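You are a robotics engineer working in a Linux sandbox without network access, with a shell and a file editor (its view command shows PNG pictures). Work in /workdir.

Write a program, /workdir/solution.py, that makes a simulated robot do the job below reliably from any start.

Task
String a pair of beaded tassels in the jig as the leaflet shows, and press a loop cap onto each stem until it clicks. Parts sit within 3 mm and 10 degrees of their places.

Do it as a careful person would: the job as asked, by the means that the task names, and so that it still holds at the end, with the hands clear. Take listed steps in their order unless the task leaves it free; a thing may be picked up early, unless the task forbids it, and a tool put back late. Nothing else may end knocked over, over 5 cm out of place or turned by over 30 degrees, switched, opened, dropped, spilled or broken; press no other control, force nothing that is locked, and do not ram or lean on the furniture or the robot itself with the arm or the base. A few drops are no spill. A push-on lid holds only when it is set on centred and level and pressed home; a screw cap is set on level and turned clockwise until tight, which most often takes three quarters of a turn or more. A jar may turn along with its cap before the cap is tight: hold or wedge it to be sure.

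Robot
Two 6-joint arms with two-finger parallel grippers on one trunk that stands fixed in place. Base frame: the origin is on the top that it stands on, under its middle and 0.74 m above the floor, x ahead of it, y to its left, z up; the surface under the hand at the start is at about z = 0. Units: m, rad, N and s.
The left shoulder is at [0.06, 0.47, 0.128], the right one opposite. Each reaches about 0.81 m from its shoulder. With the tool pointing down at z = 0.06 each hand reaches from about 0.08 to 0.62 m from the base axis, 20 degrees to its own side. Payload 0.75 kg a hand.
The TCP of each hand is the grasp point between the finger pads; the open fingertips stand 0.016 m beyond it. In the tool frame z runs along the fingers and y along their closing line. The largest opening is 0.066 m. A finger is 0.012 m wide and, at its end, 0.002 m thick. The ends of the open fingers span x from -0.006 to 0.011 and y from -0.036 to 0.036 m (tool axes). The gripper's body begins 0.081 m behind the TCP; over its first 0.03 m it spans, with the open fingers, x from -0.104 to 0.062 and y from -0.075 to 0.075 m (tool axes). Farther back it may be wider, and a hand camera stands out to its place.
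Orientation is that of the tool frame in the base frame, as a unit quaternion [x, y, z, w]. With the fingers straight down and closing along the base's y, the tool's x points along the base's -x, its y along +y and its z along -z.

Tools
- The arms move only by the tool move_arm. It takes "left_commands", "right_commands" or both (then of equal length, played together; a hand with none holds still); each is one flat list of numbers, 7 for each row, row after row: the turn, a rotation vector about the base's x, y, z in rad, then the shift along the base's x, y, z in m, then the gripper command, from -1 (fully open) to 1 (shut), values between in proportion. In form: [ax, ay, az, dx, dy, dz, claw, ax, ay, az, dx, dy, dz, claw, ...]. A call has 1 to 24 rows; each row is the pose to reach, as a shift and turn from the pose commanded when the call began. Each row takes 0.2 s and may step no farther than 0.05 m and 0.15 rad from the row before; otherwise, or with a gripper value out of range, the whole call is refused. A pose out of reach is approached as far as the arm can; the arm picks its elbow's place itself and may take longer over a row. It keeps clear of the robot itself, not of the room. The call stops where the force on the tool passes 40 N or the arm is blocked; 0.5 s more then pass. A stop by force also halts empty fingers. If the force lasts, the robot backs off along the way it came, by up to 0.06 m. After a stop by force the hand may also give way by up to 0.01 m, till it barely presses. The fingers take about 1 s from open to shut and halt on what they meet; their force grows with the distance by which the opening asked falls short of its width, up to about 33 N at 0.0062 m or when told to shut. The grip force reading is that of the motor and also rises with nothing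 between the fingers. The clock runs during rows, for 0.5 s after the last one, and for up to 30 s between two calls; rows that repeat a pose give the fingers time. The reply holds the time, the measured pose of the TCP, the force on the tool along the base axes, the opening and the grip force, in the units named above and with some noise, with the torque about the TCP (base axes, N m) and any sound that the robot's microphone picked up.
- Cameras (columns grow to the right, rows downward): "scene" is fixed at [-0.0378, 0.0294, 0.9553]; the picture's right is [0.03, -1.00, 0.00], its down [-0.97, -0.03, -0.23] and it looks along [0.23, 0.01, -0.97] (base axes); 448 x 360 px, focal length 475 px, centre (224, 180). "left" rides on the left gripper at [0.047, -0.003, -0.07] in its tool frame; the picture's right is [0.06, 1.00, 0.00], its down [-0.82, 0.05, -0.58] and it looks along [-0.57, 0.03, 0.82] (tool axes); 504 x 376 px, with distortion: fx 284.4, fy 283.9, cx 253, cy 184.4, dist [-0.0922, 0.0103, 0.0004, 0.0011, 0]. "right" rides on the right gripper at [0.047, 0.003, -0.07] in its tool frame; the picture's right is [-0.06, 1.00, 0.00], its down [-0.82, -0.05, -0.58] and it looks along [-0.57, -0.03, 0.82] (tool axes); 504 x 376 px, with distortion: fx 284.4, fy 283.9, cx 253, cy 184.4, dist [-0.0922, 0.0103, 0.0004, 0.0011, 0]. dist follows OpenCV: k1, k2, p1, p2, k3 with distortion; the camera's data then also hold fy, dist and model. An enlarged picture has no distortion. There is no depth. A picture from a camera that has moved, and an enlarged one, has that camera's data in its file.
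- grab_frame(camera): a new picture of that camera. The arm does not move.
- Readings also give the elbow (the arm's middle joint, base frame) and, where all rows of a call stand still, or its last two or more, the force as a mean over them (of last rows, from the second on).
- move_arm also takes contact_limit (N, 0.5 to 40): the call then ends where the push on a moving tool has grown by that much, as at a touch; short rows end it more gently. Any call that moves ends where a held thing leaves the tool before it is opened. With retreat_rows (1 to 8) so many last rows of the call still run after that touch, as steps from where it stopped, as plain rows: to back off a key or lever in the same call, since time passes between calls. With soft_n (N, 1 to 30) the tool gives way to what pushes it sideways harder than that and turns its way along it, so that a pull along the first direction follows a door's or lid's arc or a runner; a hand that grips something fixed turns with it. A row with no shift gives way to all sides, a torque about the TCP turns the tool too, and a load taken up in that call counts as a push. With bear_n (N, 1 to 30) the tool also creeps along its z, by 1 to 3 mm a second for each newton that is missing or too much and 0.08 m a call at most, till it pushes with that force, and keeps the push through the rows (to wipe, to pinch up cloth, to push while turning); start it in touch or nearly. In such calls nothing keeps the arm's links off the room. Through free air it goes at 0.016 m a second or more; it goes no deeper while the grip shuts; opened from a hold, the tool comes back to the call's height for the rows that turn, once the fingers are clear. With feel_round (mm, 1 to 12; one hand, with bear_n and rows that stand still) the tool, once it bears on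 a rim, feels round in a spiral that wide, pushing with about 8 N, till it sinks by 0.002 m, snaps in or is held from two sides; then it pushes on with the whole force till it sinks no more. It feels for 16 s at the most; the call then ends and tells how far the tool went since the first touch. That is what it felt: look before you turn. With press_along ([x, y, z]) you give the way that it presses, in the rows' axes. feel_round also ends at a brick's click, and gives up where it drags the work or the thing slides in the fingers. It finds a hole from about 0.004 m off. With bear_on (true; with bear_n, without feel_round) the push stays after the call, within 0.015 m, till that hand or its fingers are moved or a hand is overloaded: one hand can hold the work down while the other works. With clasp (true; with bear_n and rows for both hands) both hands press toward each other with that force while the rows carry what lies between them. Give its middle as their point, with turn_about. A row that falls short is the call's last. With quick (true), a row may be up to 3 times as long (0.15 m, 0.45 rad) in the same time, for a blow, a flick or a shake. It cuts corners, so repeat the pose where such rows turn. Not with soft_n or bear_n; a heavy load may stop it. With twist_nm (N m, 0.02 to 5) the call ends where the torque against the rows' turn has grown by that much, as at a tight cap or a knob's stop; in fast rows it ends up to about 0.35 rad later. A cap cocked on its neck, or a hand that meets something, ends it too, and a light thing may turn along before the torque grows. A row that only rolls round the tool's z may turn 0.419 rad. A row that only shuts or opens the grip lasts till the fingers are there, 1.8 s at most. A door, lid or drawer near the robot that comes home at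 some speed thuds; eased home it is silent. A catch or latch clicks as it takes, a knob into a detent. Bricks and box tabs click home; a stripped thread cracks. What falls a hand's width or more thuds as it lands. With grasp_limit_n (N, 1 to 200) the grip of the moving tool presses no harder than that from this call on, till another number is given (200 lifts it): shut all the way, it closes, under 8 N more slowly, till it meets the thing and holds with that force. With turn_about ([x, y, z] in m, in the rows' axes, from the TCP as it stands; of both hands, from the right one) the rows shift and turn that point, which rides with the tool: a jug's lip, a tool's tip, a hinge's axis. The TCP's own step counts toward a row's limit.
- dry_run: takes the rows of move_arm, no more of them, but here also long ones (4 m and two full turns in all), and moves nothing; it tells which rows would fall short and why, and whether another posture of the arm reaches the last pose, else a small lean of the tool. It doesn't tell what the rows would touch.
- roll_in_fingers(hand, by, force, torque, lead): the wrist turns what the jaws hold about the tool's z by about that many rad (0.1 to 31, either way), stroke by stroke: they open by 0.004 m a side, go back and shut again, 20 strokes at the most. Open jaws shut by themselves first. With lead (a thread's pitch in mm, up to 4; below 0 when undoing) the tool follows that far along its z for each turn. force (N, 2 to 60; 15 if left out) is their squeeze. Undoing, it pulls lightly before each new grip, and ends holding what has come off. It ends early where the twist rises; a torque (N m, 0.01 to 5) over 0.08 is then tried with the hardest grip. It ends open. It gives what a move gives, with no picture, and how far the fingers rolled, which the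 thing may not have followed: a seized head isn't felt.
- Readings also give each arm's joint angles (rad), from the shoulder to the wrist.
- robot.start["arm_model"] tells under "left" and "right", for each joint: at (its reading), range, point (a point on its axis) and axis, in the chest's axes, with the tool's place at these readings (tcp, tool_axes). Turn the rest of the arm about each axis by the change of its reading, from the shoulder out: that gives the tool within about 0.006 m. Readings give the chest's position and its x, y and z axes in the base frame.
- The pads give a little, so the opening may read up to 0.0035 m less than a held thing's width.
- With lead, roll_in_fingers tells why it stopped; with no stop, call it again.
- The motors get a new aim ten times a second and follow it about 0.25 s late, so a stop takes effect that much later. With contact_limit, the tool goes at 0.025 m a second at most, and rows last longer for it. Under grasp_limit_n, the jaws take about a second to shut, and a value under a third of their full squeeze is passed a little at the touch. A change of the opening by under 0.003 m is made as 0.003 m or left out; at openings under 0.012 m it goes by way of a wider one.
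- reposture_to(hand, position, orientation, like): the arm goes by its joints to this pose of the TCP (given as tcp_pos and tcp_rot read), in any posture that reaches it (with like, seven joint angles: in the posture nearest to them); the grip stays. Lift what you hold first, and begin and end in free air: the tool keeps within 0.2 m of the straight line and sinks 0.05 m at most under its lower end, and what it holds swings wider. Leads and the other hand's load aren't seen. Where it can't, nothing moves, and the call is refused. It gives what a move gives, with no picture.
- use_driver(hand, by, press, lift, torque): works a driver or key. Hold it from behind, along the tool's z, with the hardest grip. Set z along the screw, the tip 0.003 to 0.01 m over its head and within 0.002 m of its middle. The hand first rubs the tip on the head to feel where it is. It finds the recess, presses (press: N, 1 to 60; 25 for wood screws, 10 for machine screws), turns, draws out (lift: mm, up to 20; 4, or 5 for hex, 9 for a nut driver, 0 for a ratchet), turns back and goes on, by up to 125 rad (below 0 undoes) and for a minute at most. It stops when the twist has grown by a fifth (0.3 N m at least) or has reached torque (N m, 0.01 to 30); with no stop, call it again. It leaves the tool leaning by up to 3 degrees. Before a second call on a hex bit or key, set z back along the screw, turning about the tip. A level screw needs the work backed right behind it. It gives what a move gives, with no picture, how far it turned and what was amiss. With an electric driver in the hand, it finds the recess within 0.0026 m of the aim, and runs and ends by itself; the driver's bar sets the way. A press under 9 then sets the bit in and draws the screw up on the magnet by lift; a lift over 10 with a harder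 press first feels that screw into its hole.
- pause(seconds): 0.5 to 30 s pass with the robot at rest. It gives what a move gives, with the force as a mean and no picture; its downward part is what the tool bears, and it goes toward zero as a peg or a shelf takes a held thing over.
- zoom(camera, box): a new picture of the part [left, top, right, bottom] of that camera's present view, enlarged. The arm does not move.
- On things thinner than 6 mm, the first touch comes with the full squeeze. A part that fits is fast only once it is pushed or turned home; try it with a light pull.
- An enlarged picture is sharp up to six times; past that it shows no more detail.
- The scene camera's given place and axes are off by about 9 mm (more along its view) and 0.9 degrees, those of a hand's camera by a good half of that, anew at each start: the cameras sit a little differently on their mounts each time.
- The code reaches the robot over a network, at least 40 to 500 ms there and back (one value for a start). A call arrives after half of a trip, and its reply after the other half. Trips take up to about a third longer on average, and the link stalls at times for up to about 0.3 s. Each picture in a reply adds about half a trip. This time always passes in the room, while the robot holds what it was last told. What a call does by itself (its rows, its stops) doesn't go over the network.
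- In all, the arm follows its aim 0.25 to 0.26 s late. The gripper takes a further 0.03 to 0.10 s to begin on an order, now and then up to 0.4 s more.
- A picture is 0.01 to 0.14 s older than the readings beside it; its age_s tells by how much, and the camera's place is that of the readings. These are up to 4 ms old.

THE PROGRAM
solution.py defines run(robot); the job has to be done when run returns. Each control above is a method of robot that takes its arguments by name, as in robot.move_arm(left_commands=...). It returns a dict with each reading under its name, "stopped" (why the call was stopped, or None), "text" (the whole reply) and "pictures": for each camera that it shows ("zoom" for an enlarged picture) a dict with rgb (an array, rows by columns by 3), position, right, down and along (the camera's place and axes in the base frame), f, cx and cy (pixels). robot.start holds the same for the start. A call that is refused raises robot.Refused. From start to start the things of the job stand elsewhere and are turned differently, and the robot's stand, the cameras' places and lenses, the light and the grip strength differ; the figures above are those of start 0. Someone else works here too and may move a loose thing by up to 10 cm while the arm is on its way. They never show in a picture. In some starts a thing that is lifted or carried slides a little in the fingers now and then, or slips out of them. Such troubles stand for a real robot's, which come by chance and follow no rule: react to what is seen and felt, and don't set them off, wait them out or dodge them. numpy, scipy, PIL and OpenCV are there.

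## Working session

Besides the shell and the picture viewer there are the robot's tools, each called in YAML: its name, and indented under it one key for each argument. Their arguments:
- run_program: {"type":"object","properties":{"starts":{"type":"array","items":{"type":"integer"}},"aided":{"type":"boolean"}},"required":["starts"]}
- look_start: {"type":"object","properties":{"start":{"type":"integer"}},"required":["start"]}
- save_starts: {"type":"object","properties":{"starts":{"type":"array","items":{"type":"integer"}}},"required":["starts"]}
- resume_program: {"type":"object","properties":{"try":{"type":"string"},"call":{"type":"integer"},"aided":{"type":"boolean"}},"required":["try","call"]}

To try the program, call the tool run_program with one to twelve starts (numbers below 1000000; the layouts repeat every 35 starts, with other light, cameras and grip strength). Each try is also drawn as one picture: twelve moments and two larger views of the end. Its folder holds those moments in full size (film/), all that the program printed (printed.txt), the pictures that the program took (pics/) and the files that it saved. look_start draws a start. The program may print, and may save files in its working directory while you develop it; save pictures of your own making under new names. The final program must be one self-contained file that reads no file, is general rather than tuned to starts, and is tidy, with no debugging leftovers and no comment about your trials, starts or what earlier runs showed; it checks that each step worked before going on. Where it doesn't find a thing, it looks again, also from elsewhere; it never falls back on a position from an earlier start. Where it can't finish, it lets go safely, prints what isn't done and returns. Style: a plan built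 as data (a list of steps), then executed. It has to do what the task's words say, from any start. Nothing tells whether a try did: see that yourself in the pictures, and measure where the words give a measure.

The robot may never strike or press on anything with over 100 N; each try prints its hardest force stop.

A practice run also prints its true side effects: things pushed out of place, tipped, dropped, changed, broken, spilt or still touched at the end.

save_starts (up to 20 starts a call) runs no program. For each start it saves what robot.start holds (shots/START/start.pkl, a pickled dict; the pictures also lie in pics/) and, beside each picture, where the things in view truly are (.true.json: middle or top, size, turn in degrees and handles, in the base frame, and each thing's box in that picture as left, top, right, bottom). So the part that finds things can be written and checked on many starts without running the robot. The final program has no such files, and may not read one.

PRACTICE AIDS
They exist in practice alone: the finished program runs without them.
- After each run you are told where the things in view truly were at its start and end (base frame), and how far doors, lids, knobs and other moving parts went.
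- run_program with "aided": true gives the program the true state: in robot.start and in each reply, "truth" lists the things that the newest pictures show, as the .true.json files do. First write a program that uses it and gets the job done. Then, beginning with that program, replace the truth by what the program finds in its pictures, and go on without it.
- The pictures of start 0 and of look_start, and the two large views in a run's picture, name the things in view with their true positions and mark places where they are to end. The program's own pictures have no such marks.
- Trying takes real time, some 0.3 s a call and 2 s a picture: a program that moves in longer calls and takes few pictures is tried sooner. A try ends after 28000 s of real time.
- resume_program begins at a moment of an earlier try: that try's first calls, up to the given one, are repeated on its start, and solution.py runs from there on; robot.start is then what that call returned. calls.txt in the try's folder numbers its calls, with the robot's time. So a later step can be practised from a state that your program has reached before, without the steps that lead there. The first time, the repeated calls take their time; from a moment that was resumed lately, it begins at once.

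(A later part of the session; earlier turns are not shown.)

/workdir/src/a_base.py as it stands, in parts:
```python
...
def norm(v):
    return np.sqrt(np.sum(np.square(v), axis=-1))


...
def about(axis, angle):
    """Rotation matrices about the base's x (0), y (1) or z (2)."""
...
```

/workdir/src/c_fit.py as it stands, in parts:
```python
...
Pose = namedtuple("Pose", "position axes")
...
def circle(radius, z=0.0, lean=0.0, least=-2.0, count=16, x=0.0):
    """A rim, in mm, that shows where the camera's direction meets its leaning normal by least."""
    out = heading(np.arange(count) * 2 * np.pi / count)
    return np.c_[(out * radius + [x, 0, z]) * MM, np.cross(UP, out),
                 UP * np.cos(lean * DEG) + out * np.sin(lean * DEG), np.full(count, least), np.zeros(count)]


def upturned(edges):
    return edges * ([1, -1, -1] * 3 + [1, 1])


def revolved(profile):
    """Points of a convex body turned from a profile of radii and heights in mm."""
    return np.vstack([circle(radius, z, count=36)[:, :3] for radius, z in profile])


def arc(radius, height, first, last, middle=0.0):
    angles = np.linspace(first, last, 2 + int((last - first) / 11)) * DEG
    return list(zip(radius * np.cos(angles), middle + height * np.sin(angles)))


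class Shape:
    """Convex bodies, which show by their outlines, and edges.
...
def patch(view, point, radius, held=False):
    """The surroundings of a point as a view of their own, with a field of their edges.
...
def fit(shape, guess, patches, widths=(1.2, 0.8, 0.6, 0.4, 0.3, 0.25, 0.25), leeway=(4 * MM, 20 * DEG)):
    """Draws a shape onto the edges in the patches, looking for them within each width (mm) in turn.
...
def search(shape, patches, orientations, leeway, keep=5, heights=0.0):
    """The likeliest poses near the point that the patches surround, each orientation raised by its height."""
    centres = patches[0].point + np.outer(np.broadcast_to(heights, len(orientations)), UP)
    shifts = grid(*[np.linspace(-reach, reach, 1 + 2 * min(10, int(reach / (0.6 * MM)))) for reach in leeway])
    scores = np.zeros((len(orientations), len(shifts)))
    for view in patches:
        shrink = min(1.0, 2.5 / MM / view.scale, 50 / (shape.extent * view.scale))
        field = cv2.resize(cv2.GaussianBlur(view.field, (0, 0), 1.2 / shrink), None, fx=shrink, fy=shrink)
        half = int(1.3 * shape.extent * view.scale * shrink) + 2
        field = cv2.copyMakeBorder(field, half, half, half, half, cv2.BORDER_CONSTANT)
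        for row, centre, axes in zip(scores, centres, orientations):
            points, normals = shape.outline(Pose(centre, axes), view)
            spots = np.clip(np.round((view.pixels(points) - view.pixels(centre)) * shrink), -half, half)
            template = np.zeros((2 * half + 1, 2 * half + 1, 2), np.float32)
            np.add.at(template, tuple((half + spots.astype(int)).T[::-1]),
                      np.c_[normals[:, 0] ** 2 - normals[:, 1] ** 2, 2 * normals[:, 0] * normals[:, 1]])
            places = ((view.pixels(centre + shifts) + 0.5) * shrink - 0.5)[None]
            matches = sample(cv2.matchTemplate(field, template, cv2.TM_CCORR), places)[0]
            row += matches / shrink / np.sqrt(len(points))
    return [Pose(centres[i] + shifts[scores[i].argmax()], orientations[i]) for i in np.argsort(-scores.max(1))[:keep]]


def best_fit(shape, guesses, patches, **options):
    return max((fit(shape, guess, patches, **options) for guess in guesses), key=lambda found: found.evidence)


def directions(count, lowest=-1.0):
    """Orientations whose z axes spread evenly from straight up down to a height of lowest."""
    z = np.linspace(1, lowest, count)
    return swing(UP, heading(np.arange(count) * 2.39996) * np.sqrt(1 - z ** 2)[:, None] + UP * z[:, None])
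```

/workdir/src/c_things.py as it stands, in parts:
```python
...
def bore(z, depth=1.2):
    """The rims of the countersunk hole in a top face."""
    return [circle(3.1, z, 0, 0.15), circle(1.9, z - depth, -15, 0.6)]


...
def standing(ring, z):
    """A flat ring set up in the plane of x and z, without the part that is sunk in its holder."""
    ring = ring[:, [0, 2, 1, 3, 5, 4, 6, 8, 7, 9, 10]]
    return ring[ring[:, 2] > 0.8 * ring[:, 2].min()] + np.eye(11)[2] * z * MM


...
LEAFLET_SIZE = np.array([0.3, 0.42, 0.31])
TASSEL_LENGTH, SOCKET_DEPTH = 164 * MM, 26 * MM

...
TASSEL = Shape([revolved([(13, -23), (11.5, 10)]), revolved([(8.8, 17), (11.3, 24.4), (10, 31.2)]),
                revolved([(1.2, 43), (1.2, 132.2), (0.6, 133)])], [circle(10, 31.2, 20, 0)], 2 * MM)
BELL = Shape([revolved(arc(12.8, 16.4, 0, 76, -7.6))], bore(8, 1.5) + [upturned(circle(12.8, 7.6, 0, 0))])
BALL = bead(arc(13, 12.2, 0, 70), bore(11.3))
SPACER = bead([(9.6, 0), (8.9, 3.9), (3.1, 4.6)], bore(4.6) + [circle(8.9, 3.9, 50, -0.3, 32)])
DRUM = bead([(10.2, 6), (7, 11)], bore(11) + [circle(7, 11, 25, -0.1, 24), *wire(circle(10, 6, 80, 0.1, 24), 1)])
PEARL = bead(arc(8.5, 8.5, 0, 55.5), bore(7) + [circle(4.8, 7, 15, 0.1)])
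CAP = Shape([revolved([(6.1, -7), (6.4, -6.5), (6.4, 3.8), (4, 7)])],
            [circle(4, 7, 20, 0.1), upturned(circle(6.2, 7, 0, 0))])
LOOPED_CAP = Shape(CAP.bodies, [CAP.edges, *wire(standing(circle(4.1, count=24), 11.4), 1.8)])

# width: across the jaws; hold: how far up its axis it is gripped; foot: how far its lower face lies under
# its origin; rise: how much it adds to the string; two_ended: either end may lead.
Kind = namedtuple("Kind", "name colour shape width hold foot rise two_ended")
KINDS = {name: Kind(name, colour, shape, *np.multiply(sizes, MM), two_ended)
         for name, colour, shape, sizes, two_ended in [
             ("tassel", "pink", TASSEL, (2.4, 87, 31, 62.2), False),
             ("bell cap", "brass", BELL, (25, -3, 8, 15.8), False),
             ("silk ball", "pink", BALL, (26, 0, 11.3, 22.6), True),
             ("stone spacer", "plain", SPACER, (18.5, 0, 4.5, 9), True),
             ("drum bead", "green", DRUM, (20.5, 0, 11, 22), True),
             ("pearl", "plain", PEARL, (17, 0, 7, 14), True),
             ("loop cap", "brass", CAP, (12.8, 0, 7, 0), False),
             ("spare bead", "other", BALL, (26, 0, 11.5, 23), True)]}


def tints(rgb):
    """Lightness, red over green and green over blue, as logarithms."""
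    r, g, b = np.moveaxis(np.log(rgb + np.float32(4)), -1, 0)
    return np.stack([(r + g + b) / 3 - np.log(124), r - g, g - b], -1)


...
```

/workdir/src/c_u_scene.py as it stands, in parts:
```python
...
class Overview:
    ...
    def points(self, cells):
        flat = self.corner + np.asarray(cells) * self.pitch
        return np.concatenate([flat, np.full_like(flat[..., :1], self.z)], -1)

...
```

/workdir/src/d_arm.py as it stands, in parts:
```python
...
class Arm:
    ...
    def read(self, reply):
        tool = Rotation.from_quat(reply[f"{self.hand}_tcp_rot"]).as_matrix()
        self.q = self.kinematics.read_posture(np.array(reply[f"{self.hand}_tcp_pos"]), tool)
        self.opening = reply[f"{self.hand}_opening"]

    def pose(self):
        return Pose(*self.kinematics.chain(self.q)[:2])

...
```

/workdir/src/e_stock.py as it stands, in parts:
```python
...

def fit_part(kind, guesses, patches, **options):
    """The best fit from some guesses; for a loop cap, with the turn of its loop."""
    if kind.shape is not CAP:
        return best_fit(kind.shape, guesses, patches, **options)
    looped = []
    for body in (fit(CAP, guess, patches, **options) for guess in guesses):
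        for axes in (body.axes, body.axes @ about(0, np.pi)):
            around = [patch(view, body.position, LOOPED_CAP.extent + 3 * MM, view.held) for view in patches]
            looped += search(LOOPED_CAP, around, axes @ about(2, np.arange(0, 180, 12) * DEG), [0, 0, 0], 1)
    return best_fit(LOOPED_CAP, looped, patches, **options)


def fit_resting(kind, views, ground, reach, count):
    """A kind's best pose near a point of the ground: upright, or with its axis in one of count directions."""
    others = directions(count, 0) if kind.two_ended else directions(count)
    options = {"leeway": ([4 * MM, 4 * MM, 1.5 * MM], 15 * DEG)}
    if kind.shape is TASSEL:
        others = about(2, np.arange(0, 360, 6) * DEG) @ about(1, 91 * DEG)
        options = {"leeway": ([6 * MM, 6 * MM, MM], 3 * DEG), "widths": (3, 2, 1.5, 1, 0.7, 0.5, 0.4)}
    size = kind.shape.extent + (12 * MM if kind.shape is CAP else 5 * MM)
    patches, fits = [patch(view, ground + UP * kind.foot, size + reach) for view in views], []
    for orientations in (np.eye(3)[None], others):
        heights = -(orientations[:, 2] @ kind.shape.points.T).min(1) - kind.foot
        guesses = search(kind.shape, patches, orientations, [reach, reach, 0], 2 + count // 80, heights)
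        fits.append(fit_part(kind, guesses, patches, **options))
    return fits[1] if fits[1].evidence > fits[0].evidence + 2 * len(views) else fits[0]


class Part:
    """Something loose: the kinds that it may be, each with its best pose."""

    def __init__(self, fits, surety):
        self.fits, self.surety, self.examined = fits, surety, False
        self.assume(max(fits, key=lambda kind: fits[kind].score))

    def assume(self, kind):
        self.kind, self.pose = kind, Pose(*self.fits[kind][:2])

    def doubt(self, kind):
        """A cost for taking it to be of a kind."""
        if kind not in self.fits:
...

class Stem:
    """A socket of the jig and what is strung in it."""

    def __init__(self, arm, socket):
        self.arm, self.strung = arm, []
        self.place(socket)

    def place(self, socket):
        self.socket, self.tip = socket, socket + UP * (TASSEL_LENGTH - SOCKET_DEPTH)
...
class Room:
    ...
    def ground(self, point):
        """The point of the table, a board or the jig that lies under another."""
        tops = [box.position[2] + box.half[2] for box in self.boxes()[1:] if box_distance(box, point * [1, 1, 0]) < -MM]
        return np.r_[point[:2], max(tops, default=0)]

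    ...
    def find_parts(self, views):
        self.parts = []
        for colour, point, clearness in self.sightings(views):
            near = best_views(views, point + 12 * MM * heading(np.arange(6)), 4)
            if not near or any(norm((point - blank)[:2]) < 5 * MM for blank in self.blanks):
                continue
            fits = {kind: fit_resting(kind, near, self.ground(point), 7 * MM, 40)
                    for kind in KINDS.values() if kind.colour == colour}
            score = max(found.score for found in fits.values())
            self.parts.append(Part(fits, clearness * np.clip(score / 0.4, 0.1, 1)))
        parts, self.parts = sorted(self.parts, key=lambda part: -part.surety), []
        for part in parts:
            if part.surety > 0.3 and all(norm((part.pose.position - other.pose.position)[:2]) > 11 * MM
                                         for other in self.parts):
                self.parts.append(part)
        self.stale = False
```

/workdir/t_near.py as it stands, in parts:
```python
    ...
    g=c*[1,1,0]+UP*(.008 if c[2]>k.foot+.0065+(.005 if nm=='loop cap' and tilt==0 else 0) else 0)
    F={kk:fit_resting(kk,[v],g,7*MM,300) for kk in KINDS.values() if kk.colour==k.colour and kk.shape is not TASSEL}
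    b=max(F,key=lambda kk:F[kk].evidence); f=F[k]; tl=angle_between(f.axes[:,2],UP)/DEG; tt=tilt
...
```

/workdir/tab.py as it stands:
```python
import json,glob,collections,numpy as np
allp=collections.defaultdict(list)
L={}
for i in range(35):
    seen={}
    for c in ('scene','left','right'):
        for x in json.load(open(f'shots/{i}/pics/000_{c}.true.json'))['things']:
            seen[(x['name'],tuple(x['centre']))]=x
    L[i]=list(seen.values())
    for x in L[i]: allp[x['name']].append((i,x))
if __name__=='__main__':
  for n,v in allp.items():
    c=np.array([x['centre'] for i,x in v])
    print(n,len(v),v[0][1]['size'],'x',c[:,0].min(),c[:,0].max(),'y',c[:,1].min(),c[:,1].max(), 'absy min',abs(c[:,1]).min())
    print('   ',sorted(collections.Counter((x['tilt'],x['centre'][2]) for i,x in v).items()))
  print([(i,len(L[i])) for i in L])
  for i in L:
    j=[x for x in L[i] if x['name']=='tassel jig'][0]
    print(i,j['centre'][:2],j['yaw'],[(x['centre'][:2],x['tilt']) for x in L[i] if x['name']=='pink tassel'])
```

View /workdir/tmp/m.png

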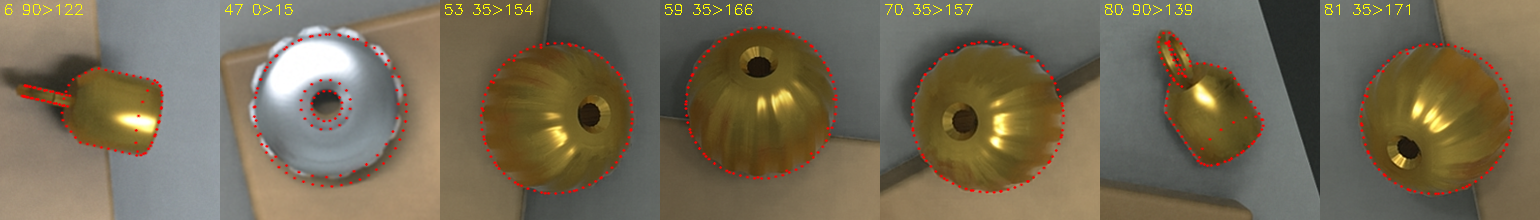

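```bash
cd /workdir && python3 - <<'E'
def sub(p,a,b):
    s=open(p).read(); assert a in s,(p,a); open(p,'w').write(s.replace(a,b))
sub('src/c_fit.py','''    return [Pose(centres[i] + shifts[scores[i].argmax()], orientations[i]) for i in np.argsort(-scores.max(1))[:keep]]
''','''    poses = []
    for i in np.argsort(-scores.max(1)):
        if len(poses) < keep and all(orientations[i][:, 2] @ pose.axes[:, 2] < 0.95 for pose in poses):
            poses.append(Pose(centres[i] + shifts[scores[i].argmax()], orientations[i]))
    return poses
''')
sub('src/c_things.py','''BELL = Shape([revolved(arc(12.8, 16.4, 0, 76, -7.6))], bore(8, 1.5) + [upturned(circle(12.8, 7.6, 0, 0))])''',
'''BELL = Shape([revolved(arc(12.8, 16.4, 0, 76, -7.6))],
             [*bore(8, 1.5), upturned(circle(12.8, 7.6, 45, 0.72, 32)), upturned(circle(1.9, -6, 0, 0.7))])''')
sub('src/c_things.py','''[circle(4, 7, 20, 0.1), upturned(circle(6.2, 7, 0, 0))])''','''[circle(4, 7, 20, 0.1), upturned(circle(6.2, 7, 45, 0.72, 24)), upturned(circle(2.5, 7, 0, 0.2))])''')
s=open('src/e_stock.py').read()
old=s[s.index('def fit_part('):s.index('class Stem')]
new='''def fit_part(kind, guesses, patches, **options):
    """The best fit from some guesses; for a loop cap, with the turn of its loop."""
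    if kind.shape is not CAP:
        return best_fit(kind.shape, guesses, patches, **options)
    looped = []
    for body in (fit(CAP, guess, patches, **options) for guess in guesses):
        around = [patch(view, body.position, LOOPED_CAP.extent + 3 * MM, view.held) for view in patches]
        looped += search(LOOPED_CAP, around, body.axes @ about(2, np.arange(0, 180, 12) * DEG), [0, 0, 0], 1)
    return best_fit(LOOPED_CAP, looped, patches, **options)


def fit_resting(kind, views, ground, count, reach=7 * MM):
    """A kind's best pose near a point of the ground: upright, or with its axis in one of count directions."""
    others, play, options = directions(count, 0 if kind.two_ended else -1), 15 * DEG, {}
    if kind.shape is TASSEL:
        others, play = about(2, np.arange(0, 360, 6) * DEG) @ about(1, 91 * DEG), 3 * DEG
        options = {"widths": (3, 2, 1.5, 1, 0.7, 0.5, 0.4)}
    patches, fits = [patch(view, ground + UP * kind.foot, kind.span + reach + 3 * MM) for view in views], []
    for orientations, depth, play in ((np.eye(3)[None], 0, 2 * DEG), (others, 3 * MM * (len(views) > 1), play)):
        heights = -(orientations[:, 2] @ kind.shape.points.T).min(1) - kind.foot
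        guesses = search(kind.shape, patches, orientations, [reach, reach, depth], 2 + count // 100, heights)
        if kind.shape is CAP and orientations is others:
            guesses += [Pose(guess.position, guess.axes @ about(0, np.pi)) for guess in guesses[:2]]
        fits.append(fit_part(kind, guesses, patches, leeway=([4 * MM, 4 * MM, 1.5 * MM], play), **options))
    return fits[1] if fits[1].evidence > fits[0].evidence + 3 * len(views) else fits[0]


class Part:
    """Something loose: the kinds that it may be, each with its best pose, and the close views of it."""

    def __init__(self, fits, surety):
        self.surety, self.views, self.known, self.failures = surety, [], False, 0
        self.weigh(fits)

    def weigh(self, fits):
        self.fits = fits
        self.assume(max(fits, key=lambda kind: fits[kind].evidence))

    def assume(self, kind):
        self.kind, self.pose = kind, Pose(*self.fits[kind][:2])

    def doubt(self, kind):
        """A cost for taking it to be of a kind."""
        if kind not in self.fits:
            return np.inf
        behind = max(found.score for found in self.fits.values()) - self.fits[kind].score
        return 12 * behind - 4 * np.log(self.surety) + 2 * self.failures

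    def columns(self):
        """Upright cylinders (x, y, radius, top) that hold it."""
        if self.kind.shape is TASSEL:
            along, radii = np.array([[-19, 0, 20, *range(40, 134, 10)], [14, 13, 13] + [5] * 10]) * MM
            x, y, z = (self.pose.position + along[:, None] * self.pose.axes[:, 2]).T
            return list(zip(x, y, radii, z + radii))
        points, (x, y, z) = self.kind.shape.points @ self.pose.axes.T, self.pose.position
        columns = [(x, y, norm(points[:, :2]).max(), z + points[:, 2].max())]
        if self.kind.shape is CAP:
            x, y, z = self.pose.position + self.pose.axes[:, 2] * LOOP_HEIGHT
            columns.append((x, y, 5 * MM, z + 5 * MM))
        return columns


'''
s=s.replace(old,new).replace('fit_resting(kind, near, self.ground(point), 7 * MM, 40)','fit_resting(kind, near, self.ground(point), 40)')
open('src/e_stock.py','w').write(s)
s=open('src/c_things.py').read()
old=s[s.index('# width: across'):s.index('def tints')]
new='''# width: across the jaws; hold: how far up its axis it is gripped; foot: how far its lower face lies under
# its origin; rise: how much it adds to the string; span: how far it reaches from its origin.
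Kind = namedtuple("Kind", "name colour shape width hold foot rise span two_ended")
KINDS = {name: Kind(name, colour, shape, *np.multiply(sizes, MM), two_ended)
         for name, colour, shape, sizes, two_ended in [
             ("tassel", "pink", TASSEL, (2.4, 87, 31, 62.2, 133), False),
             ("bell cap", "brass", BELL, (25, -3, 8, 15.8, 15), False),
             ("silk ball", "pink", BALL, (26, 0, 11.3, 22.6, 13), True),
             ("stone spacer", "plain", SPACER, (18.5, 0, 4.5, 9, 10), True),
             ("drum bead", "green", DRUM, (20.5, 0, 11, 22, 13), True),
             ("pearl", "plain", PEARL, (17, 0, 7, 14, 9), True),
             ("loop cap", "brass", CAP, (12.8, 0, 7, 0, 17), False),
             ("spare bead", "other", BALL, (26, 0, 11.5, 23, 13), True)]}


'''
s=s.replace(old,new).replace('TASSEL_LENGTH, SOCKET_DEPTH = 164 * MM, 26 * MM','TASSEL_LENGTH, SOCKET_DEPTH, LOOP_HEIGHT = 164 * MM, 26 * MM, 11.4 * MM').replace('standing(circle(4.1, count=24), 11.4)','standing(circle(4.1, count=24), LOOP_HEIGHT)').replace('np.eye(11)[2] * z * MM','np.eye(11)[2] * z')
open('src/c_things.py','w').write(s)
E
sed -i 's/fit_resting(kk,\[v\],g,7\*MM,300)/fit_resting(kk,[v],g,300)/' t_near.py; python3 t_near.py tmp/near.pk bell loop
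python3 - <<'E'
from tab import L
for i in L:
    t=[(x['name'].split()[-2][:4]+x['name'].split()[-1][:1],x['tilt']) for x in L[i] if x['tilt'] not in (0,1,180) and 'leaf' not in x['name']]
    j=[x for x in L[i] if x['name']=='tassel jig'][0]
    print(i,j['centre'][:2],j['yaw'],t)
E
```

```text
bad 0 of 90 75
0 [0.235, -0.016] -4.0 [('bellc', 32), ('stons', 35), ('loopc', 90)]
1 [0.235, 0.021] 56.0 [('stons', 35), ('bellc', 29), ('drumb', 90), ('pearb', 134), ('loopc', 90)]
2 [0.247, -0.012] -180.0 [('drumb', 90), ('stons', 34), ('loopc', 90)]
3 [0.23, -0.002] 164.0 [('bellc', 32), ('stons', 47), ('pearb', 114), ('loopc', 90)]
4 [0.248, 0.149] 166.0 [('loopc', 90)]
5 [0.21, -0.02] 176.0 [('loopc', 90)]
6 [0.266, 0.025] -163.0 [('drumb', 90), ('stons', 90), ('stons', 44), ('loopc', 90)]
7 [0.185, 0.005] 114.0 [('loopc', 90)]
8 [0.215, 0.082] -169.0 [('loopc', 90), ('loopc', 90)]
9 [0.326, 0.074] -23.0 [('loopc', 90), ('loopc', 90)]
10 [0.275, -0.002] 175.0 [('stons', 41)]
11 [0.188, -0.025] 131.0 [('stons', 43), ('stons', 35), ('loopc', 90)]
12 [0.299, 0.013] -143.0 [('drumb', 90), ('drumb', 90), ('pearb', 114), ('loopc', 90)]
13 [0.248, -0.012] 133.0 [('loopc', 90)]
14 [0.253, -0.076] -86.0 [('drumb', 90), ('loopc', 90)]
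15 [0.249, 0.102] 38.0 [('stons', 34), ('bellc', 35), ('pearb', 134), ('loopc', 90)]
16 [0.321, -0.06] 179.0 [('loopc', 70), ('loopc', 90)]
17 [0.206, -0.021] 33.0 [('drumb', 90), ('loopc', 67)]
18 [0.192, 0.069] 29.0 [('drumb', 90), ('loopc', 90)]
19 [0.272, 0.024] 65.0 [('stons', 41)]
20 [0.236, 0.058] 174.0 [('stons', 90), ('stons', 35), ('loopc', 90)]
21 [0.186, 0.035] -146.0 [('stons', 90), ('stons', 44), ('loopc', 90), ('loopc', 90)]
22 [0.291, 0.064] 19.0 [('stons', 34), ('drumb', 90), ('stons', 36), ('loopc', 90)]
23 [0.248, 0.037] 146.0 [('stons', 47), ('loopc', 74), ('loopc', 90)]
24 [0.198, -0.009] 156.0 [('loopc', 123)]
25 [0.258, -0.007] 50.0 [('stons', 90), ('bellc', 28), ('loopc', 125)]
26 [0.25, 0.014] -36.0 [('bellc', 29), ('loopc', 63)]
27 [0.206, 0.099] -1.0 [('drumb', 90), ('stons', 47), ('pearb', 134)]
28 [0.295, -0.037] 169.0 [('loopc', 90)]
29 [0.295, -0.101] 6.0 [('bellc', 26), ('loopc', 90)]
30 [0.233, 0.04] -90.0 [('stons', 38), ('loopc', 90)]
31 [0.191, 0.058] 60.0 [('stons', 43), ('bellc', 29), ('stons', 47), ('loopc', 90)]
32 [0.265, 0.114] 19.0 [('stons', 34), ('loopc', 90)]
33 [0.238, -0.029] -171.0 [('pearb', 82), ('loopc', 90)]
34 [0.241, 0.145] -158.0 [('stons', 41), ('drumb', 90), ('loopc', 90)]
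```

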